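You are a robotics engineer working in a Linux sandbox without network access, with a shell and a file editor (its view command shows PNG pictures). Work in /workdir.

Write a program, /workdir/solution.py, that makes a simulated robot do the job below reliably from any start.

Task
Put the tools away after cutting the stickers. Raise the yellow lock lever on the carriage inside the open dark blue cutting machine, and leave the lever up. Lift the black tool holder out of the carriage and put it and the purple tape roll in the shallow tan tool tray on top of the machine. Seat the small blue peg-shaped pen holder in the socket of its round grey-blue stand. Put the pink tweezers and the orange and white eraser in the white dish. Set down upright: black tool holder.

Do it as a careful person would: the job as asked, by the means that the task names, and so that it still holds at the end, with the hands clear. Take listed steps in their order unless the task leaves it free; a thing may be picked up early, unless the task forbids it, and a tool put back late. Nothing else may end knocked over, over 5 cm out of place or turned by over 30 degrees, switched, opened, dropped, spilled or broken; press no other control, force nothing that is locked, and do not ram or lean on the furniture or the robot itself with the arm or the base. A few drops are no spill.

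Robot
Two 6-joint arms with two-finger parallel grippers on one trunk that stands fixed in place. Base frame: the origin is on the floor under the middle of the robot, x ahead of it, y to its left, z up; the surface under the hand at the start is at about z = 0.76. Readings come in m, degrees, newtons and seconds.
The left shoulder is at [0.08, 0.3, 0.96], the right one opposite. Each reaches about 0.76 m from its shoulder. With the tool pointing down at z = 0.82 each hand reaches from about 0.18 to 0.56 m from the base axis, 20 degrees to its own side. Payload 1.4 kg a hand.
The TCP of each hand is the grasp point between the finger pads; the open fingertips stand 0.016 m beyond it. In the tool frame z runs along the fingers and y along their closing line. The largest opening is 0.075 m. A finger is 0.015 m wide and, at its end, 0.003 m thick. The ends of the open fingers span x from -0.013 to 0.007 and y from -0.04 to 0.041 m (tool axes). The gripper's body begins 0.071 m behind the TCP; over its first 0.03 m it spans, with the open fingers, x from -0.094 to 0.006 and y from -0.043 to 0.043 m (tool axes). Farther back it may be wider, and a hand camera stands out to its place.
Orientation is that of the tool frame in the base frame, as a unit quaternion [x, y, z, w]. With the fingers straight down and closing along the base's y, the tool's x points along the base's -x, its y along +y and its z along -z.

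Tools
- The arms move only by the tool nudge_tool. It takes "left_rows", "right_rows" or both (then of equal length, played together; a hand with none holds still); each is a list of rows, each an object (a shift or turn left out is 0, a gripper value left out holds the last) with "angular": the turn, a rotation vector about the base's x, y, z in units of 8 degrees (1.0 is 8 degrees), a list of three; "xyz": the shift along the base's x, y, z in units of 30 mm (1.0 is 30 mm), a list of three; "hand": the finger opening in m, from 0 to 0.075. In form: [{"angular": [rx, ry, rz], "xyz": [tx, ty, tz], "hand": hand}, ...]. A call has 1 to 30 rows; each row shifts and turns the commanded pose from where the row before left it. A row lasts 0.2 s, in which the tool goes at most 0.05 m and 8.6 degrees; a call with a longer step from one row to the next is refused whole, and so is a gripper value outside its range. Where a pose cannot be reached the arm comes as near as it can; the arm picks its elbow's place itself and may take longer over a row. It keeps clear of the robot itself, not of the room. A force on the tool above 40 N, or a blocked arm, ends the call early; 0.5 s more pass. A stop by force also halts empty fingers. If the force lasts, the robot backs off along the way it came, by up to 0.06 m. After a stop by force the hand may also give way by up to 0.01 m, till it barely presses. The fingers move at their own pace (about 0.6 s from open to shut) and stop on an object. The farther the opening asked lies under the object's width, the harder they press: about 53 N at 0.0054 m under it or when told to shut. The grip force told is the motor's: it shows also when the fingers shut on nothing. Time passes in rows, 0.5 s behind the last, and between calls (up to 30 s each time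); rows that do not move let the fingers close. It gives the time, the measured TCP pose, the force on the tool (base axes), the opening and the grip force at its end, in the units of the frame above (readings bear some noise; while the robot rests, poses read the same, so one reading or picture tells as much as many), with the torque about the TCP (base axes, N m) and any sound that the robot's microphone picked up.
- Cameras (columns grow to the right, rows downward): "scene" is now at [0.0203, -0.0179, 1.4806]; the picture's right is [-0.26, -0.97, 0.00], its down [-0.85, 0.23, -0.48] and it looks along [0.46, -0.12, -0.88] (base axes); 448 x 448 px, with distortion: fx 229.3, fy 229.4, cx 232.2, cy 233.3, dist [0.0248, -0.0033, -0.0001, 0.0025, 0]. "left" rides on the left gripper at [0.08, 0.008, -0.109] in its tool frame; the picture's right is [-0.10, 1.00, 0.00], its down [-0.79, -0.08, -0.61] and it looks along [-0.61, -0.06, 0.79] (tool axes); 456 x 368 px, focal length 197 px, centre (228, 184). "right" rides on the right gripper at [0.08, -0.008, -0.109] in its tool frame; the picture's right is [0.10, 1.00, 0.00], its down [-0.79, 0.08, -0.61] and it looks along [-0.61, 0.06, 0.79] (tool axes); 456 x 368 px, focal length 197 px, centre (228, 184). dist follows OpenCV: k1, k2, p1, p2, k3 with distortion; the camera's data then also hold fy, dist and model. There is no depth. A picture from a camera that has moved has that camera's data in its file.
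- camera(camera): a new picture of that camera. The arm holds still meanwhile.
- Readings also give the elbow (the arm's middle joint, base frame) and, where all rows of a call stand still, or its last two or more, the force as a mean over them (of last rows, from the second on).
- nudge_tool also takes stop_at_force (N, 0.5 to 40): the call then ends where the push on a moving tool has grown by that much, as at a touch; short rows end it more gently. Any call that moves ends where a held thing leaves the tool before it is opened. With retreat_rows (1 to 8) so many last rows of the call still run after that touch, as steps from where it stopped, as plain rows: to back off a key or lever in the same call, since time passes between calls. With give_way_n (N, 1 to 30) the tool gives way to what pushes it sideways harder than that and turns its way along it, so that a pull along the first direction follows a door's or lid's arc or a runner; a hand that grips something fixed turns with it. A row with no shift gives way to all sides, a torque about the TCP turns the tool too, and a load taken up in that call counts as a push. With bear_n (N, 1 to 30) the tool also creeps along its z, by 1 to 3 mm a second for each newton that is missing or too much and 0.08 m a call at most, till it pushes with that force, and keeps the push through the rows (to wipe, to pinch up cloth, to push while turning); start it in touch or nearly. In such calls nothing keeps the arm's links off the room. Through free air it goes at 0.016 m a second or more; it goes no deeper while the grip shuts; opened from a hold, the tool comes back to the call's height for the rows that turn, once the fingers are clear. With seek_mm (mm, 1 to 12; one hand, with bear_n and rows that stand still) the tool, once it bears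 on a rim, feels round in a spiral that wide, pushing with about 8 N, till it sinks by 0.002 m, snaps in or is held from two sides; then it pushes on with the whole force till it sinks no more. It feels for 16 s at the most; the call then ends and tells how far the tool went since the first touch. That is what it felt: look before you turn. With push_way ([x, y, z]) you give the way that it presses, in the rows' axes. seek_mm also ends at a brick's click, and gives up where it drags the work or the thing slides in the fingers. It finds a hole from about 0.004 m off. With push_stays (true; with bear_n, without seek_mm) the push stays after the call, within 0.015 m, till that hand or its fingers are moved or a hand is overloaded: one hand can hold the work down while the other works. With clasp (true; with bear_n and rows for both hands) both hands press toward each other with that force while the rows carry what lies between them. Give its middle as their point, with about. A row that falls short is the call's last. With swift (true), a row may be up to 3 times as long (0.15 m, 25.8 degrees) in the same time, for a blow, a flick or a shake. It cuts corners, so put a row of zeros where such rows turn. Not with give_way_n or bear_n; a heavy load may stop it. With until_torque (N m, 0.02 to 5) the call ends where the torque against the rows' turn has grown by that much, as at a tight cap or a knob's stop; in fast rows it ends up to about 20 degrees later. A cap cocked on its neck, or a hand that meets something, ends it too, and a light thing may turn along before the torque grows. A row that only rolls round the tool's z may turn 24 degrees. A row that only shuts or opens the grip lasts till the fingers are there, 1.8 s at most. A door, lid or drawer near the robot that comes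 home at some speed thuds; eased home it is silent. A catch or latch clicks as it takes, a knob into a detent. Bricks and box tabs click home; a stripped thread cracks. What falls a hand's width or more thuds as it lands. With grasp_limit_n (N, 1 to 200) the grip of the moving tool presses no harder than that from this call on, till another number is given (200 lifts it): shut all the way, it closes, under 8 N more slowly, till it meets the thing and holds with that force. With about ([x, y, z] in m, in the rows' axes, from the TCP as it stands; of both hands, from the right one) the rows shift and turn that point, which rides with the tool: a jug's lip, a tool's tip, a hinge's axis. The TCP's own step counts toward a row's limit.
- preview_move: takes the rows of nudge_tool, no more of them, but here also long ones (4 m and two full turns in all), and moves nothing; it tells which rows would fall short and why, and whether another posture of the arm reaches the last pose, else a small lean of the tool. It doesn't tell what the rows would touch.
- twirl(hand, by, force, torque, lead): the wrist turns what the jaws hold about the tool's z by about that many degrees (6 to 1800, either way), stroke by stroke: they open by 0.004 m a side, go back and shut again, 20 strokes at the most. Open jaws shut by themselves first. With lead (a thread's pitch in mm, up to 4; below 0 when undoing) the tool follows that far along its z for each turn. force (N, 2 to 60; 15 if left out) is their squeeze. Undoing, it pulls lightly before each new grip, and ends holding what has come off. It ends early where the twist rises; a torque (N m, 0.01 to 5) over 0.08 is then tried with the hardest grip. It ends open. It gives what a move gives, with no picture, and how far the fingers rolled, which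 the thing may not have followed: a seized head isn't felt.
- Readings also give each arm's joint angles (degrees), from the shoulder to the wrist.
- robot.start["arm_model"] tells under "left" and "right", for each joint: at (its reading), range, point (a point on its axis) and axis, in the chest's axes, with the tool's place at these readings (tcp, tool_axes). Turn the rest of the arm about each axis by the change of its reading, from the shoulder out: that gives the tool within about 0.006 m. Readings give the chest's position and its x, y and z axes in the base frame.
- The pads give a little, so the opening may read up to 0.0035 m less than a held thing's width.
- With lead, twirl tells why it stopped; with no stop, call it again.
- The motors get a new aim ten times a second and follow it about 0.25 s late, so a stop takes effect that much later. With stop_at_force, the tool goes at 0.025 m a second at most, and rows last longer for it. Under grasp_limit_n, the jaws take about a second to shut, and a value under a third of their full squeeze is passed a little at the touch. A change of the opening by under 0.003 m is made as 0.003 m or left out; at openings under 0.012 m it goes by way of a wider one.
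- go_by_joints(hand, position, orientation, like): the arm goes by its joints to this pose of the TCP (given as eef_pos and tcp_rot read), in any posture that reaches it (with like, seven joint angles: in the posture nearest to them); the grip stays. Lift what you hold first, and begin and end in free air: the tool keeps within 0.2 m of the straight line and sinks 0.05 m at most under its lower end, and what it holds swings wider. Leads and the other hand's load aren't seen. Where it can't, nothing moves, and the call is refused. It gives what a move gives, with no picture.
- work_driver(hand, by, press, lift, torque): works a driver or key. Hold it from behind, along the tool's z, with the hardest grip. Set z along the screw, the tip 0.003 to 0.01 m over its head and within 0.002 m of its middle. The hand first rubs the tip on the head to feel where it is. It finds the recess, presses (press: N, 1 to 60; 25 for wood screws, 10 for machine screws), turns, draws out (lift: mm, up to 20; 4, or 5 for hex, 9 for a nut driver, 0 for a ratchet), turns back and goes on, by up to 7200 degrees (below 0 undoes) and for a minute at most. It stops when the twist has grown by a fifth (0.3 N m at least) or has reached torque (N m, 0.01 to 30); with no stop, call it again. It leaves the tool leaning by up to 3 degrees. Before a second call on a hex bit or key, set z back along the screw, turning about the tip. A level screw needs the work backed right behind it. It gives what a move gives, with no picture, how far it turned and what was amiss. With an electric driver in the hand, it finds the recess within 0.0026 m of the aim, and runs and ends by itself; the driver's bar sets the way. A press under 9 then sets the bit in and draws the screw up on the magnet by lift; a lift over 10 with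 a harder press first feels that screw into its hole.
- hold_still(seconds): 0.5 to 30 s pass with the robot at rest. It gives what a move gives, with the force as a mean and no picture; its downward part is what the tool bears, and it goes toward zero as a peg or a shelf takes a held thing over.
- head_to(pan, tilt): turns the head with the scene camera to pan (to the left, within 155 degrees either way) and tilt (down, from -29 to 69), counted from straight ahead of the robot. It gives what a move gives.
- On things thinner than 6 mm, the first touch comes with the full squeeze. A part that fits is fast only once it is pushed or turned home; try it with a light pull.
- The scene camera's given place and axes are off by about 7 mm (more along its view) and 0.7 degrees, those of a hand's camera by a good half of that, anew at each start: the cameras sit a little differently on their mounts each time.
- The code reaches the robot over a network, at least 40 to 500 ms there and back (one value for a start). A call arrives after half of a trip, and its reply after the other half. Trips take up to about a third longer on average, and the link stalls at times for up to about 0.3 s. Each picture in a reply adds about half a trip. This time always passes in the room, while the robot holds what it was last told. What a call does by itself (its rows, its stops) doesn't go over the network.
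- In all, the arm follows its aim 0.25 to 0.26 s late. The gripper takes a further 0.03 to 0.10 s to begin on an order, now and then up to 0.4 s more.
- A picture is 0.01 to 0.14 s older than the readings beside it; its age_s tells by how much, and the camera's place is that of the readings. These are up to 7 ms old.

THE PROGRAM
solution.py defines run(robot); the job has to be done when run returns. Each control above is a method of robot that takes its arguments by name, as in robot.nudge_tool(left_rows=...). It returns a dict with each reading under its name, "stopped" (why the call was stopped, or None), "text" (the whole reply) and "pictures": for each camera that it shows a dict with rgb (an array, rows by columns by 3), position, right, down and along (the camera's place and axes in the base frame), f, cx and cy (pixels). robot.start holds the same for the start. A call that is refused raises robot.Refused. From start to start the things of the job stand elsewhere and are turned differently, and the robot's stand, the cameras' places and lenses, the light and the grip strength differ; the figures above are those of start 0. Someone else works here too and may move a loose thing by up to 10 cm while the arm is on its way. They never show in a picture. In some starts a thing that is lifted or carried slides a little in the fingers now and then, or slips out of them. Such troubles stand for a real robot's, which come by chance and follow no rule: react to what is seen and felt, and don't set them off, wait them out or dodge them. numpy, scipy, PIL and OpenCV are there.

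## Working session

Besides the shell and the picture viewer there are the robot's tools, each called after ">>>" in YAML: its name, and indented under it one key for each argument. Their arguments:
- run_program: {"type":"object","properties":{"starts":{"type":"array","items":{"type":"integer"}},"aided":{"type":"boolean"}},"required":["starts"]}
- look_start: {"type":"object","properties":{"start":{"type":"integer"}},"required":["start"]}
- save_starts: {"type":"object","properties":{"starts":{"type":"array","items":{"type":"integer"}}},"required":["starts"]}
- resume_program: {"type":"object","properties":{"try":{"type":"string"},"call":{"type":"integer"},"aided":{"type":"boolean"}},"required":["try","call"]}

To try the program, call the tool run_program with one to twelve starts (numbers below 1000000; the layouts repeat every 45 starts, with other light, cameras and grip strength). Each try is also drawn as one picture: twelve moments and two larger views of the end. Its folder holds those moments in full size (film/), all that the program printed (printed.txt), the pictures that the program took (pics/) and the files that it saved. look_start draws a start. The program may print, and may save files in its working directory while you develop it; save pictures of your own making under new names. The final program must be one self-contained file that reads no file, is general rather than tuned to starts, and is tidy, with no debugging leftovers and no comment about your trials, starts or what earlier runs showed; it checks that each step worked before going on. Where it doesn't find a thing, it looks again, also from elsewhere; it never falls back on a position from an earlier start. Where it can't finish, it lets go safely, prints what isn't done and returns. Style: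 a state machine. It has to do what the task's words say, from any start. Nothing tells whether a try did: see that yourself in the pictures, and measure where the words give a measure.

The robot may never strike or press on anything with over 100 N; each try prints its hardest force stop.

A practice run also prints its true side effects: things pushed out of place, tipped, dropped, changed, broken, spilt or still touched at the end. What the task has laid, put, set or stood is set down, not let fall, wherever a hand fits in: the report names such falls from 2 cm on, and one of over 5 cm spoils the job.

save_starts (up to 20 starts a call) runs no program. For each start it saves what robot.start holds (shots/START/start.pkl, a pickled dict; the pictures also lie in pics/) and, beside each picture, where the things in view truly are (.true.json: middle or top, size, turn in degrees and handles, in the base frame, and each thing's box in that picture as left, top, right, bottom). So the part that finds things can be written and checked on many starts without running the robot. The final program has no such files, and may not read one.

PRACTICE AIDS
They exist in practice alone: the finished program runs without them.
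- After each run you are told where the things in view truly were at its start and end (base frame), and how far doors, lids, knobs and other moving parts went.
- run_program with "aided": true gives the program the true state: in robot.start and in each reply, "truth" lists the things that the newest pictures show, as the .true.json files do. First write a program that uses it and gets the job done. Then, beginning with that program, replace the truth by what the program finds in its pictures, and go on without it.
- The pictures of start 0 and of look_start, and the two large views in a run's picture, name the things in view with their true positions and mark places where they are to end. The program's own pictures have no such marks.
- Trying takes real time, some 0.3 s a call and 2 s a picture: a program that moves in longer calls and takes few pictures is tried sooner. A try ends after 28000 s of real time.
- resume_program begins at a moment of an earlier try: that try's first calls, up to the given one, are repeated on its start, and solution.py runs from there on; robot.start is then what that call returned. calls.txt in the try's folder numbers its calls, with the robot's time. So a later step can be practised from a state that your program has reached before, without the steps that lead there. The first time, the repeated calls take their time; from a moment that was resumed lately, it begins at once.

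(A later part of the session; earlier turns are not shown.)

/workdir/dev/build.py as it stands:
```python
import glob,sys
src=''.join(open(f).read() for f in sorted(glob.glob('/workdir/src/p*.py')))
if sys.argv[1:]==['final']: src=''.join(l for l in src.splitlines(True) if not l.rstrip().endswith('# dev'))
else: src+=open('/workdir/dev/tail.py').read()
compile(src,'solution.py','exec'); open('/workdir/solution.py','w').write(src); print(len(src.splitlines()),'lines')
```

```bash
cd /workdir && tail -n 32 src/p6_planning.py && python dev/build.py && cat dev/sum.sh
```

```text
                 + sum(3 * alike(poses, failure) for failure in failures))
        options += [(costs[i], Plan(arm, grip.tools[i], Load(sighting.kind, grip, grip.holds[i])))
                    for i in np.nonzero(costs < np.inf)[0]]
    least, best, tried = np.inf, None, set()
    for cost, plan in sorted(options, key=lambda option: option[0]):
        key = (plan.arm, plan.load.grip, *np.round(plan.load.pose[:3, 2], 2))
        if key not in tried and cost + 1 < least:
            tried.add(key)
            total = cost + plan_release(plan.arm, plan.load, targets, target_obstacles)[0]
            if total < least:
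                least, best = total, plan
    return best


def plan_route(arm, angles, spheres, obstacles):
    """Postures that take the hand to these joint angles, no higher than it needs to keep clear."""
    ends = np.array([arm.angles, angles])
    poses = arm.as_true(ends)[0]
    best, route = -np.inf, None
    for height in (0, 0.86, 0.9, 0.94, 0.98, 1.02, 1.06, 1.1):
        raised = arm.solve(moved(poses, np.outer(np.maximum(height - poses[:, 2, 3], 0), UP)), ends)[0]
        corners = np.array([ends[0], *raised, ends[1]])
        room = gaps(arm.as_true(np.linspace(corners[:-1], corners[1:], 24, axis=1))[0], spheres, obstacles).min(-1)
        margin = min(room[1].min() - 0.025, room[0].min() - min(room[0, 0], 0.025) + 3 * MM,
                     room[2].min() - min(room[2, -1], 0.025) + 3 * MM)
        if margin > best:
            best, route = margin, corners[1:]
        if margin >= 0:
            break
    if best < -0.02:
        raise Setback(f"the {arm.side} arm has no clear way there")
    return route
1944 lines
# usage: sum.sh RUNPREFIX
for d in /workdir/runs/$1_start*; do echo "--- ${d##*/}: $(grep -h "SETBACK\|SLIDE\|resync\|heard\|Error\|cpu\|== put_aside\|== hunt" $d/out.txt | sed 's/  */ /g; s/SLIDE? tool xyz, tilt/SL/; s/^ //' | cut -d' ' -f1,3- | cut -c1-90 | tr '\n' ';' | cut -c1-${2:-700})"; done
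```

>>> run_program:
  starts: [2,23,25,26,12,22]
  aided: true

```text
start 2: the program ran to its end; ended at 963 s after 373 calls; force stops 0; side effects: none; picture: runs/020_start2/film.png
truly, at the start (base frame, m): washi tape middle [0.334, 0.262, 0.767], turned -43.0 degrees; plotter tool tray top [0.674, 0.179, 0.886], turned -45.0 degrees; holder lock lever middle [0.695, 0.052, 0.84], turned to 0.0 degrees (shut 0.0, open 75.0); contour holder middle [0.685, 0.063, 0.829], turned -45.0 degrees; pen holder middle [0.382, 0.112, 0.772], turned 51.0 degrees; holder stand top [0.453, -0.042, 0.764], turned -45.0 degrees; craft tweezers middle [0.605, -0.303, 0.761], turned -30.0 degrees; sorting dish middle [0.82, -0.322, 0.781], turned -129.0 degrees; data lead middle [0.401, 0.427, 0.763]; paper offcut middle [0.427, 0.428, 0.761], its own corners [[0.41, 0.451, 0.76], [0.414, 0.401, 0.76], [0.444, 0.404, 0.76], [0.439, 0.454, 0.76]], 100% lying open; data lead connector middle [0.278, 0.439, 0.764], turned 162.0 degrees; steel ruler middle [0.468, 0.472, 0.766], turned -129.0 degrees; gift tag middle [0.464, 0.476, 0.761], its own corners [[0.431, 0.492, 0.76], [0.461, 0.44, 0.76], [0.496, 0.46, 0.76], [0.466, 0.512, 0.76]], 100% lying open; data lead connector middle [0.337, 0.491, 0.764], turned 179.0 degrees; tweezer leg middle [0.598, -0.299, 0.765], turned to -0.0 degrees (shut 0.0, open 3.0); holder stand middle [0.453, -0.042, 0.775], turned -45.0 degrees
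truly, at the end (base frame, m): washi tape middle [0.691, 0.158, 0.893], turned 17.0 degrees; plotter tool tray top [0.674, 0.179, 0.886], turned -45.0 degrees; holder lock lever middle [0.711, 0.05, 0.84], turned to 74.9 degrees (shut 0.0, open 75.0); contour holder middle [0.625, 0.222, 0.911], turned -82.0 degrees; pen holder middle [0.456, -0.045, 0.789], turned -36.0 degrees; holder stand top [0.455, -0.044, 0.764], turned -43.0 degrees; sorting dish middle [0.82, -0.322, 0.781], turned -129.0 degrees; eraser middle [0.814, -0.308, 0.782], turned 5.0 degrees; blank card middle [0.141, 0.587, 0.761], its own corners [[0.034, 0.565, 0.76], [0.127, 0.479, 0.76], [0.249, 0.609, 0.76], [0.156, 0.695, 0.76]], 100% lying open; data lead connector middle [0.278, 0.439, 0.764], turned 162.0 degrees; data lead connector middle [0.337, 0.491, 0.764], turned 179.0 degrees; chipboard plaque middle [0.279, 0.711, 0.761], turned -42.0 degrees; data lead middle [0.401, 0.427, 0.763]; glue stick middle [0.346, 0.827, 0.808], turned -45.0 degrees; gift tag middle [0.464, 0.476, 0.761], its own corners [[0.431, 0.492, 0.76], [0.461, 0.44, 0.76], [0.496, 0.46, 0.76], [0.466, 0.512, 0.76]], 100% lying open; steel ruler middle [0.468, 0.472, 0.766], turned -129.0 degrees
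truly, parts that move: holder lock lever turns from 0 (shut) to 75 (open) degrees: 0 at the start, 0 to 74.9 on the way, 74.9 at the end; tweezer leg turns from 0 (shut) to 3 (open) degrees: -0 at the start, -0 to 0.1 on the way, -0 at the end; plotter front cover turns from 0 (shut) to 120 (open) degrees: 119.6 at the start, 119.6 to 119.6 on the way, 119.6 at the end; plotter carriage slides from -52 (shut) to 252 (open) mm: 90 at the start, 89.8 to 90.3 on the way, 89.8 at the end; plotter control panel turns from 12 (shut) to 62 (open) degrees: 12 at the start, 12 to 12 on the way, 12 at the end; feed key slides from 0 (shut) to 2 (open) mm: -0 at the start, -0 to -0 on the way, -0 at the end; notebook cover turns from 0 (shut) to 180 (open) degrees: -0 at the start, -0 to -0 on the way, -0 at the end; start key slides from 0 (shut) to 2 (open) mm: -0 at the start, -0 to -0 on the way, -0 at the end
Setback: the eraser has been moved

start 23: the program ran to its end; ended at 496 s after 213 calls; force stops 0; side effects: none; picture: runs/020_start23/film.png
truly, at the start (base frame, m): washi tape middle [0.495, 0.249, 0.767], turned -162.0 degrees; plotter tool tray top [0.703, 0.05, 0.886], turned -90.0 degrees; holder lock lever middle [0.628, -0.054, 0.84], turned to 0.0 degrees (shut 0.0, open 75.0); contour holder middle [0.629, -0.04, 0.829], turned -90.0 degrees; pen holder middle [0.299, 0.172, 0.772], turned -68.0 degrees; holder stand top [0.39, 0.05, 0.764], turned -90.0 degrees; craft tweezers middle [0.34, -0.079, 0.761], turned -73.0 degrees; sorting dish middle [0.449, -0.406, 0.781], turned 179.0 degrees; eraser middle [0.335, -0.357, 0.766], turned 52.0 degrees; tweezer leg middle [0.337, -0.072, 0.765], turned to -0.0 degrees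 (shut 0.0, open 3.0); holder stand middle [0.39, 0.05, 0.775], turned -90.0 degrees; plotter front cover middle [0.496, -0.05, 0.783], turned to 119.6 degrees (shut 0.0, open 120.0); feed key middle [0.671, -0.148, 0.91], slid to -0.0 (shut 0.0, open 0.002); data lead connector middle [0.607, 0.514, 0.764], turned 117.0 degrees; plotter control panel middle [0.703, -0.176, 0.911], turned to 12.0 degrees (shut 12.0, open 62.0); data lead middle [0.685, 0.419, 0.763]
truly, at the end (base frame, m): washi tape middle [0.702, 0.022, 0.893], turned -171.0 degrees; plotter tool tray top [0.703, 0.05, 0.886], turned -90.0 degrees; holder lock lever middle [0.638, -0.069, 0.84], turned to 75.0 degrees (shut 0.0, open 75.0); contour holder middle [0.702, 0.119, 0.911], turned -91.0 degrees; pen holder middle [0.388, 0.05, 0.789], turned -37.0 degrees; holder stand top [0.387, 0.051, 0.764], turned -88.0 degrees; craft tweezers middle [0.416, -0.402, 0.794], turned -156.0 degrees; sorting dish middle [0.449, -0.406, 0.781], turned 179.0 degrees; eraser middle [0.458, -0.414, 0.777], turned 42.0 degrees; tweezer leg middle [0.424, -0.399, 0.795], turned to -0.0 degrees (shut 0.0, open 3.0)
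truly, parts that move: holder lock lever turns from 0 (shut) to 75 (open) degrees: 0 at the start, 0 to 75 on the way, 75 at the end; tweezer leg turns from 0 (shut) to 3 (open) degrees: -0 at the start, -0 to 0.9 on the way, -0 at the end; plotter front cover turns from 0 (shut) to 120 (open) degrees: 119.6 at the start, 119.6 to 119.6 on the way, 119.6 at the end; feed key slides from 0 (shut) to 2 (open) mm: -0 at the start, -0 to -0 on the way, -0 at the end; plotter control panel turns from 12 (shut) to 62 (open) degrees: 12 at the start, 12 to 12 on the way, 12 at the end; notebook cover turns from 0 (shut) to 180 (open) degrees: -0 at the start, -0 to -0 on the way, -0 at the end; plotter carriage slides from -52 (shut) to 252 (open) mm: 90 at the start, 89.9 to 91.3 on the way, 91.3 at the end; home key slides from 0 (shut) to 2 (open) mm: -0 at the start, -0 to -0 on the way, -0 at the end

start 25: the program ran to its end; ended at 504 s after 236 calls; force stops 0; side effects: none; picture: runs/020_start25/film.png
truly, at the start (base frame, m): washi tape middle [0.117, 0.67, 0.767], turned -44.0 degrees; holder lock lever middle [0.553, 0.547, 0.84], turned to 0.0 degrees (shut 0.0, open 75.0); contour holder middle [0.544, 0.558, 0.829], turned -45.0 degrees; pen holder middle [0.193, 0.596, 0.785], turned 50.0 degrees; holder stand top [0.311, 0.453, 0.764], turned -45.0 degrees; craft tweezers middle [0.485, 0.152, 0.761], turned 89.0 degrees; sorting dish middle [0.69, 0.156, 0.781], turned -42.0 degrees; eraser middle [0.656, 0.008, 0.766], turned -102.0 degrees; plotter front cover middle [0.457, 0.457, 0.783], turned to 119.6 degrees (shut 0.0, open 120.0); holder stand middle [0.311, 0.453, 0.775], turned -45.0 degrees; tweezer leg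 middle [0.485, 0.145, 0.765], turned to -0.0 degrees (shut 0.0, open 3.0); plotter carriage middle [0.56, 0.573, 0.837], slid to 0.09 (shut -0.052, open 0.252); feed key middle [0.65, 0.511, 0.91], slid to -0.0 (shut 0.0, open 0.002); start key middle [0.68, 0.481, 0.91], slid to -0.0 (shut 0.0, open 0.002); home key middle [0.71, 0.452, 0.91], slid to -0.0 (shut 0.0, open 0.002); craft plotter middle [0.574, 0.574, 0.829], turned -45.0 degrees
truly, at the end (base frame, m): washi tape middle [0.511, 0.691, 0.893], turned -23.0 degrees; plotter tool tray top [0.532, 0.674, 0.886], turned -45.0 degrees; contour holder middle [0.581, 0.624, 0.911], turned -85.0 degrees; pen holder middle [0.31, 0.452, 0.789], turned 79.0 degrees; holder stand top [0.31, 0.452, 0.764], turned -45.0 degrees; craft tweezers middle [0.709, 0.176, 0.792], turned -158.0 degrees; sorting dish middle [0.69, 0.154, 0.781], turned -42.0 degrees; eraser middle [0.697, 0.146, 0.777], turned -134.0 degrees; holder stand middle [0.31, 0.452, 0.775], turned -45.0 degrees
truly, parts that move: holder lock lever turns from 0 (shut) to 75 (open) degrees: 0 at the start, 0 to 75 on the way, 75 at the end; plotter front cover turns from 0 (shut) to 120 (open) degrees: 119.6 at the start, 119.6 to 119.6 on the way, 119.6 at the end; tweezer leg turns from 0 (shut) to 3 (open) degrees: -0 at the start, -0 to 0.2 on the way, -0 at the end; plotter carriage slides from -52 (shut) to 252 (open) mm: 90 at the start, 90 to 90.7 on the way, 90.7 at the end; feed key slides from 0 (shut) to 2 (open) mm: -0 at the start, -0 to -0 on the way, -0 at the end; start key slides from 0 (shut) to 2 (open) mm: -0 at the start, -0 to -0 on the way, -0 at the end; home key slides from 0 (shut) to 2 (open) mm: -0 at the start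, -0 to -0 on the way, -0 at the end; plotter control panel turns from 12 (shut) to 62 (open) degrees: 12 at the start, 12 to 12 on the way, 12 at the end
Setback: there is no way to take the tweezers

start 26: the program ran to its end; ended at 1199 s after 497 calls; force stops 0; side effects: none; picture: runs/020_start26/film.png
truly, at the start (base frame, m): washi tape middle [0.267, 0.241, 0.767], turned 14.0 degrees; plotter tool tray top [0.603, 0.32, 0.886], turned -45.0 degrees; contour holder middle [0.615, 0.204, 0.829], turned -45.0 degrees; pen holder middle [0.247, 0.067, 0.785], turned 177.0 degrees; holder stand top [0.382, 0.099, 0.764], turned -45.0 degrees; sorting dish middle [0.798, -0.185, 0.781], turned 54.0 degrees; eraser middle [0.709, -0.351, 0.766], turned 17.0 degrees; holder stand middle [0.382, 0.099, 0.775], turned -45.0 degrees; tweezer leg middle [0.537, -0.147, 0.765], turned to -0.0 degrees (shut 0.0, open 3.0); plotter carriage middle [0.631, 0.219, 0.837], slid to 0.09 (shut -0.052, open 0.252); plotter front cover middle [0.528, 0.103, 0.783], turned to 119.6 degrees (shut 0.0, open 120.0); craft plotter middle [0.644, 0.22, 0.829], turned -45.0 degrees; data lead middle [0.33, 0.569, 0.763]; steel ruler middle [0.397, 0.613, 0.766], turned -129.0 degrees; plotter control panel middle [0.763, 0.16, 0.911], turned to 12.0 degrees (shut 12.0, open 62.0); start key middle [0.751, 0.128, 0.91], slid to -0.0 (shut 0.0, open 0.002)
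truly, at the end (base frame, m): washi tape middle [0.625, 0.298, 0.893], turned 73.0 degrees; plotter tool tray top [0.603, 0.32, 0.886], turned -45.0 degrees; holder lock lever middle [0.641, 0.191, 0.84], turned to 75.0 degrees (shut 0.0, open 75.0); contour holder middle [0.553, 0.369, 0.911], turned -114.0 degrees; pen holder middle [0.384, 0.098, 0.789], turned 117.0 degrees; holder stand top [0.384, 0.099, 0.764], turned -43.0 degrees; sorting dish middle [0.798, -0.185, 0.781], turned 54.0 degrees; eraser middle [0.503, -0.092, 0.766], turned 35.0 degrees; data lead connector middle [0.208, 0.581, 0.764], turned 162.0 degrees; data lead connector middle [0.266, 0.632, 0.764], turned 179.0 degrees; blank card middle [0.071, 0.728, 0.761], its own corners [[-0.036, 0.707, 0.76], [0.056, 0.62, 0.76], [0.178, 0.75, 0.76], [0.085, 0.837, 0.76]], 100% lying open; data lead middle [0.33, 0.569, 0.763]; steel ruler middle [0.397, 0.613, 0.766], turned -129.0 degrees; gift tag middle [0.393, 0.617, 0.761], its own corners [[0.361, 0.634, 0.76], [0.39, 0.581, 0.76], [0.425, 0.601, 0.76], [0.395, 0.653, 0.76]], 100% lying open; chipboard plaque middle [0.209, 0.852, 0.761], turned -42.0 degrees; leaf pattern card middle [0.479, 0.737, 0.761], its own corners [[0.427, 0.785, 0.76], [0.43, 0.685, 0.76], [0.53, 0.688, 0.76], [0.527, 0.788, 0.76]], 100% lying open
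truly, parts that move: tweezer leg turns from 0 (shut) to 3 (open) degrees: -0 at the start, -0 to 0.5 on the way, -0 at the end; plotter carriage slides from -52 (shut) to 252 (open) mm: 90 at the start, 90 to 90.3 on the way, 90.1 at the end; plotter front cover turns from 0 (shut) to 120 (open) degrees: 119.6 at the start, 119.6 to 119.6 on the way, 119.6 at the end; plotter control panel turns from 12 (shut) to 62 (open) degrees: 12 at the start, 12 to 12 on the way, 12 at the end; start key slides from 0 (shut) to 2 (open) mm: -0 at the start, -0 to -0 on the way, -0 at the end; holder lock lever turns from 0 (shut) to 75 (open) degrees: 0 at the start, 0 to 75 on the way, 75 at the end; notebook cover turns from 0 (shut) to 180 (open) degrees: -0 at the start, -0 to -0 on the way, -0 at the end; feed key slides from 0 (shut) to 2 (open) mm: -0 at the start, -0 to -0 on the way, -0 at the end
Setback: the dish does not keep still
Setback: the dish does not keep still
Setback: the dish does not keep still
Setback: the right arm can't reach there
Setback: the eraser has been moved
Setback: the right arm can't reach there
Setback: the right arm can't reach there
Setback: the right arm can't reach there
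Not done: putting the tweezers in the dish.
Not done: putting the eraser in the dish.

start 12: the program ran to its end; ended at 843 s after 330 calls; force stops 0; side effects: none; picture: runs/020_start12/film.png
truly, at the start (base frame, m): washi tape middle [0.553, 0.5, 0.767], turned -46.0 degrees; plotter tool tray top [0.803, 0.15, 0.886], turned -90.0 degrees; holder lock lever middle [0.728, 0.046, 0.84], turned to 0.0 degrees (shut 0.0, open 75.0); contour holder middle [0.729, 0.06, 0.829], turned -90.0 degrees; pen holder middle [0.416, 0.201, 0.785], turned -162.0 degrees; holder stand top [0.49, 0.15, 0.764], turned -90.0 degrees; craft tweezers middle [0.457, -0.084, 0.761], turned 103.0 degrees; sorting dish middle [0.49, -0.385, 0.781], turned 164.0 degrees; eraser middle [0.468, -0.243, 0.766], turned -47.0 degrees; holder stand middle [0.49, 0.15, 0.775], turned -90.0 degrees; tweezer leg middle [0.459, -0.092, 0.765], turned to -0.0 degrees (shut 0.0, open 3.0); plotter front cover middle [0.596, 0.05, 0.783], turned to 119.6 degrees (shut 0.0, open 120.0); notebook cover middle [0.762, -0.408, 0.772], turned to -0.0 degrees (shut 0.0, open 180.0); flowered notebook middle [0.762, -0.408, 0.765], turned -104.0 degrees; plotter carriage middle [0.751, 0.059, 0.837], slid to 0.09 (shut -0.052, open 0.252)
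truly, at the end (base frame, m): washi tape middle [0.793, 0.097, 0.893], turned -37.0 degrees; plotter tool tray top [0.803, 0.15, 0.886], turned -90.0 degrees; holder lock lever middle [0.738, 0.031, 0.84], turned to 75.0 degrees (shut 0.0, open 75.0); contour holder middle [0.446, 0.052, 0.785], turned -87.0 degrees; pen holder middle [0.489, 0.152, 0.789], turned -172.0 degrees; holder stand top [0.49, 0.152, 0.764], turned -90.0 degrees; craft tweezers middle [0.488, -0.416, 0.795], turned 42.0 degrees; sorting dish middle [0.49, -0.385, 0.781], turned 164.0 degrees; eraser middle [0.484, -0.376, 0.777], turned 28.0 degrees; tweezer leg middle [0.481, -0.418, 0.8], turned to -0.0 degrees (shut 0.0, open 3.0)
truly, parts that move: holder lock lever turns from 0 (shut) to 75 (open) degrees: 0 at the start, 0 to 75 on the way, 75 at the end; tweezer leg turns from 0 (shut) to 3 (open) degrees: -0 at the start, -0 to 0.3 on the way, -0 at the end; plotter front cover turns from 0 (shut) to 120 (open) degrees: 119.6 at the start, 119.6 to 119.6 on the way, 119.6 at the end; notebook cover turns from 0 (shut) to 180 (open) degrees: -0 at the start, -0 to -0 on the way, -0 at the end; plotter carriage slides from -52 (shut) to 252 (open) mm: 90 at the start, 90 to 91 on the way, 91 at the end; plotter control panel turns from 12 (shut) to 62 (open) degrees: 12 at the start, 12 to 12 on the way, 12 at the end; feed key slides from 0 (shut) to 2 (open) mm: -0 at the start, -0 to -0 on the way, -0 at the end
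Setback: the lock lever can't be seen
Setback: the lock lever stands otherwise than thought
Setback: there is no way to take the black tool holder
Setback: there is no way to take the black tool holder
Setback: there is no way to take the black tool holder
Setback: there is no way to take the black tool holder
Setback: there is no way to take the black tool holder
Setback: there is no way to take the black tool holder
Setback: there is no way to take the black tool holder
Not done: putting the black tool holder in the tray.

start 22: the program ran to its end; ended at 453 s after 220 calls; force stops 0; side effects: none; picture: runs/020_start22/film.png
truly, at the start (base frame, m): washi tape middle [0.418, 0.355, 0.767], turned -103.0 degrees; plotter tool tray top [0.803, 0.15, 0.886], turned -90.0 degrees; holder lock lever middle [0.728, 0.046, 0.84], turned to 0.0 degrees (shut 0.0, open 75.0); contour holder middle [0.729, 0.06, 0.829], turned -90.0 degrees; pen holder middle [0.487, 0.399, 0.785], turned 151.0 degrees; holder stand top [0.49, 0.15, 0.764], turned -90.0 degrees; craft tweezers middle [0.452, -0.093, 0.761], turned -21.0 degrees; sorting dish middle [0.457, -0.222, 0.781], turned 21.0 degrees; eraser middle [0.451, -0.344, 0.766], turned 175.0 degrees; holder stand middle [0.49, 0.15, 0.775], turned -90.0 degrees; tweezer leg middle [0.445, -0.09, 0.765], turned to -0.0 degrees (shut 0.0, open 3.0); plotter front cover middle [0.596, 0.05, 0.783], turned to 119.6 degrees (shut 0.0, open 120.0); notebook cover middle [0.762, -0.408, 0.772], turned to -0.0 degrees (shut 0.0, open 180.0); flowered notebook middle [0.762, -0.408, 0.765], turned -104.0 degrees; plotter carriage middle [0.751, 0.059, 0.837], slid to 0.09 (shut -0.052, open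 0.252); start key middle [0.771, -0.09, 0.91], slid to -0.0 (shut 0.0, open 0.002)
truly, at the end (base frame, m): washi tape middle [0.798, 0.121, 0.893], turned -86.0 degrees; plotter tool tray top [0.803, 0.15, 0.886], turned -90.0 degrees; holder lock lever middle [0.738, 0.03, 0.84], turned to 75.0 degrees (shut 0.0, open 75.0); contour holder middle [0.792, 0.219, 0.911], turned -96.0 degrees; pen holder middle [0.492, 0.15, 0.789], turned 151.0 degrees; holder stand top [0.491, 0.15, 0.764], turned -89.0 degrees; craft tweezers middle [0.45, -0.247, 0.795], turned 32.0 degrees; sorting dish middle [0.458, -0.222, 0.781], turned 21.0 degrees; eraser middle [0.451, -0.212, 0.777], turned -148.0 degrees
truly, parts that move: holder lock lever turns from 0 (shut) to 75 (open) degrees: 0 at the start, 0 to 75 on the way, 75 at the end; tweezer leg turns from 0 (shut) to 3 (open) degrees: -0 at the start, -0 to 0.2 on the way, -0 at the end; plotter front cover turns from 0 (shut) to 120 (open) degrees: 119.6 at the start, 119.6 to 119.6 on the way, 119.6 at the end; notebook cover turns from 0 (shut) to 180 (open) degrees: -0 at the start, -0 to -0 on the way, -0 at the end; plotter carriage slides from -52 (shut) to 252 (open) mm: 90 at the start, 90 to 92.4 on the way, 92.3 at the end; start key slides from 0 (shut) to 2 (open) mm: -0 at the start, -0 to -0 on the way, -0 at the end; home key slides from 0 (shut) to 2 (open) mm: -0 at the start, -0 to -0 on the way, -0 at the end; plotter control panel turns from 12 (shut) to 62 (open) degrees: 12 at the start, 12 to 12 on the way, 12 at the end
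```

```bash
cd /workdir && cat dev/f.sh; grep -n "== \|SETBACK\|plan \|saw\|stretch" runs/020_start26/out.txt | sed -n '/approach tweezers/,$p' | cut -c1-150 | head -150
```

```text
# usage: f.sh RUN from_call to_call [extra grep -v pattern]
grep -v "${4:-  look\|  sink}" /workdir/runs/$1/out.txt | awk -v a=$2 -v b=$3 '/== survey/{sv=1} /== (choose)/{sv=0} !(sv&&/saw/) && $1>=a && $1<=b' | grep -v "== choose\|== survey" | sed 's/  */ /g' | cut -c1-130
132:143  268 == approach tweezers
135:146  283   saw tweezers 0.86* [-311 -182  763] hd 164  err [-0.4  0.7]
136:146  283 plan right -16/53
139:149  288   saw tweezers 0.82* [-309 -182  762] hd 164  err [ 1.5 -0. ]
140:149  288 == grasp tweezers
143:151  291   saw tweezers 0.83* [-303 -183  760] hd 164  err [ 7.  -0.7]
148:160  304 == carry tweezers
152:162  311   saw dish 0.66 [-119 -417  780] hd 0  err [ 26.  -21.5]
156:164  313   saw dish 0.69* [-143 -396  778] hd -0  err [ 2.4 -1.2]
160:166  315   saw dish 0.61 [-109 -424  780] hd 0  err [ 36.  -28.4]
164:168  317   saw dish 0.81* [-148 -394  779] hd -0  err [-2.2  0.9]
165:168  317 SETBACK the dish does not keep still
166:168  317 == recover tweezers
167:168  317 == carry tweezers
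171:170  319   saw dish 0.62 [-107 -424  780] hd 0  err [ 38.2 -28.5]
175:172  322   saw dish 0.79* [-149 -395  779] hd -0  err [-3.4  0.7]
179:174  324   saw dish 0.63 [ -99 -415  780] hd 0  err [ 46.6 -19.9]
184:176  326   saw dish 0.80* [-145 -392  780] hd 0  err [0.9 2.9]
185:176  326 SETBACK the dish does not keep still
186:176  326 == recover tweezers
187:176  326 == carry tweezers
191:178  328   saw dish 0.62 [-105 -422  780] hd 0  err [ 40.7 -26.7]
195:180  331   saw dish 0.78* [-145 -393  780] hd -0  err [0.3 2.1]
199:182  333   saw dish 0.64 [-108 -422  780] hd 0  err [ 37.8 -27.2]
203:184  335   saw dish 0.81* [-144 -394  779] hd -0  err [1.  1.4]
204:184  335 SETBACK the dish does not keep still
205:184  335 == recover tweezers
206:184  335 == put_aside tweezers
213:196  357 == survey tweezers
214:200  368   saw dish 0.94 [-144 -399  780] hd 0  err [ 1.3 -3.2]
215:200  368   saw eraser 0.67 [-332 -437  766] hd 66  err [-6.6 12.3]
216:200  368   saw tweezers 0.72 [-294   -2  763] hd 168  err [-0.9  0.8]
217:200  368 == choose tweezers
218:200  368 == approach tweezers
221:204  388   saw tweezers 0.98* [-294   -2  763] hd 171  err [-1.1  0.6]
222:204  388 plan right -9/53
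225:207  394   saw tweezers 0.80* [-291   -1  762] hd 171  err [2.1 1.4]
226:207  394 == grasp tweezers
229:209  397   saw tweezers 0.83* [-289   -1  762] hd 171  err [4.8 1.6]
234:216  407 == carry tweezers
238:219  415   saw dish 0.64 [-110 -423  780] hd 0  err [ 35.3 -27.9]
242:221  418   saw dish 0.76* [-142 -398  780] hd 0  err [ 3.9 -3. ]
246:223  420   saw dish 0.61 [-100 -429  780] hd 0  err [ 45.5 -33.7]
247:223  420 == put_aside tweezers
252:233  439 == survey tweezers
253:237  450   saw dish 0.93 [-145 -398  780] hd 0  err [ 0.9 -2.9]
254:237  450   saw eraser 0.67 [-332 -437  766] hd 66  err [-6.6 12.7]
255:237  450   saw tweezers 0.73 [-299    2  763] hd 171  err [-3.7  1.1]
256:237  450 == choose tweezers
257:237  450 == approach tweezers
260:241  470   saw tweezers 0.96* [-296    0  763] hd 171  err [-0.5 -0.5]
261:241  470 plan right -9/53
264:244  476   saw tweezers 0.79* [-293    1  762] hd 171  err [2.3 0.1]
265:244  476 == grasp tweezers
268:246  479   saw tweezers 0.83* [-290    1  761] hd 171  err [ 5.8 -0.1]
273:253  490 == carry tweezers
277:256  498   saw dish 0.64 [-111 -421  780] hd 0  err [ 34.1 -26.2]
282:258  500   stretch [ 4.3  5.8  0.4 18.6 13.7  3.2]
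283:258  500 SETBACK the right arm can't reach there
284:258  500 == recover tweezers
285:258  500 == put_aside tweezers
291:268  519 == survey tweezers
292:272  530   saw dish 0.94 [-144 -398  780] hd 0  err [ 1.6 -2.8]
293:272  530   saw eraser 0.65 [-330 -450  766] hd -33  err [-3.9  0.2]
294:272  530   saw tweezers 0.67 [-295    2  763] hd 171  err [-2.6  0.9]
295:272  530 == choose tweezers
296:272  530 == approach tweezers
299:276  550   saw tweezers 0.96* [-293    0  763] hd 171  err [-0.9 -0.3]
300:276  550 plan right -9/53
303:279  556   saw tweezers 0.85* [-291    1  762] hd 171  err [1.9 0.2]
304:279  556 == grasp tweezers
307:281  558   saw tweezers 0.76* [-289    0  762] hd 171  err [ 3.7 -0.6]
312:290  571 == carry tweezers
316:293  579   saw dish 0.66 [-113 -421  780] hd 0  err [ 32.2 -26.1]
320:295  581   saw dish 0.80* [-146 -397  780] hd -0  err [-0.  -1.7]
324:297  583   saw dish 0.60 [ -98 -432  780] hd 0  err [ 47.6 -36.6]
325:297  583 == put_aside tweezers
331:310  605 == survey tweezers
332:314  617   saw dish 0.94 [-144 -398  780] hd 0  err [ 1.5 -2.5]
333:314  617   saw eraser 0.67 [-332 -437  766] hd 66  err [-6.5 12.6]
334:314  617   saw tweezers 0.73 [-291    3  763] hd 170  err [-0.6  1.2]
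335:314  617 == choose tweezers
336:314  617 == approach eraser
339:317  630   saw eraser 0.71 [-319 -454  766] hd -27  err [ 6.9 -4.4]
340:317  630 plan right -27/54/r-12
343:320  651   saw eraser 0.75* [-324 -452  765] hd -28  err [ 2.2 -1.9]
344:320  651 == grasp eraser
346:322  654   saw eraser 0.58* [-323 -453  767] hd 155  err [ 3.2 -3.4]
347:322  654 SETBACK the eraser has been moved
348:322  654 == recover eraser
349:323  656 == survey eraser
350:326  663   saw dish 0.94 [-144 -398  780] hd 0  err [ 1.3 -2.8]
351:326  663   saw eraser 0.67 [-332 -437  766] hd 66  err [-6.7 12.8]
352:326  663   saw tweezers 0.71 [-292    3  763] hd 168  err [-2.   1.1]
353:326  663 == choose eraser
354:326  663 == approach eraser
357:328  674   saw eraser 0.69 [-319 -454  766] hd -29  err [ 6.6 -4.3]
358:328  674 plan right -29/56
361:331  694   saw eraser 0.66* [-324 -451  765] hd -28  err [ 1.8 -1. ]
362:331  694 == grasp eraser
369:339  707 == carry eraser
373:341  711   saw dish 0.63 [ -95 -412  780] hd 0  err [ 50.6 -16.7]
374:341  711 == put_aside eraser
380:354  734 == survey eraser
381:358  743   saw dish 0.94 [-144 -399  780] hd 0  err [ 1.3 -3.4]
382:358  743   saw eraser 0.68 [-308 -129  766] hd -93  err [-14.2  -8.3]
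383:358  743   saw tweezers 0.70 [-292    2  763] hd 170  err [-1.3  0.8]
384:358  743 == choose eraser
385:358  743 == approach eraser
388:362  784   saw eraser 0.87* [-294 -121  766] hd -10  err [-0.4 -0.1]
389:362  784 plan right -10/32
392:365  814   saw eraser 0.82* [-294 -122  765] hd -10  err [ 0.3 -0.7]
393:365  814 == grasp eraser
395:367  816   saw eraser 0.91* [-293 -122  765] hd -10  err [ 1.2 -0.6]
400:374  828 == carry eraser
405:376  833   stretch [ 1.5  2.5  1.2 19.4 14.6  5.7]
406:376  833 SETBACK the right arm can't reach there
407:376  833 == recover eraser
408:376  833 == put_aside eraser
414:387  852 == survey eraser
415:391  861   saw dish 0.94 [-144 -398  780] hd 0  err [ 1.6 -2.6]
416:391  861   saw eraser 0.70 [-296 -118  766] hd -3  err [-3.   1.2]
417:391  861   saw tweezers 0.74 [-291    2  763] hd 170  err [-0.8  1.1]
418:391  861 == choose eraser
419:391  861 == approach eraser
422:395  901   saw eraser 0.80* [-293 -119  766] hd 171  err [-0.1  0.8]
423:395  901 plan right -9/20/r-12
426:398  935   saw eraser 0.88* [-293 -119  765] hd -10  err [-0.4  0.1]
427:398  935 plan right -10/32
430:401  966   saw eraser 0.93* [-293 -120  765] hd -10  err [-0.  -0.4]
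431:401  966 == grasp eraser
433:403  968   saw eraser 0.93* [-292 -120  765] hd -10  err [ 0.8 -0.2]
438:413  983 == carry eraser
442:415  988   saw dish 0.58 [ -89 -431  780] hd 0  err [ 56.7 -35.2]
443:415  988 == put_aside eraser
449:424 1005 == survey eraser
450:428 1015   saw dish 0.94 [-144 -398  780] hd 0  err [ 1.5 -2.9]
451:428 1015   saw eraser 0.66 [-296 -118  766] hd -3  err [-3.8  1.1]
452:428 1015   saw tweezers 0.71 [-289    3  763] hd 170  err [1.  1.3]
453:428 1015 == choose eraser
454:428 1015 == approach eraser
457:432 1055   saw eraser 0.97* [-292 -119  765] hd -9  err [0.1 0.1]
458:432 1055 plan right -9/32
461:435 1058   saw eraser 0.95* [-293 -120  765] hd -10  err [ 0.  -0.3]
462:435 1058 == grasp eraser
464:437 1060   saw eraser 0.93* [-292 -120  765] hd -10  err [ 0.4 -0.3]
469:443 1071 == carry eraser
474:445 1076   stretch [ 1.5  2.6  1.2 19.5 14.5  5.7]
475:445 1076 SETBACK the right arm can't reach there
476:445 1076 == recover eraser
```

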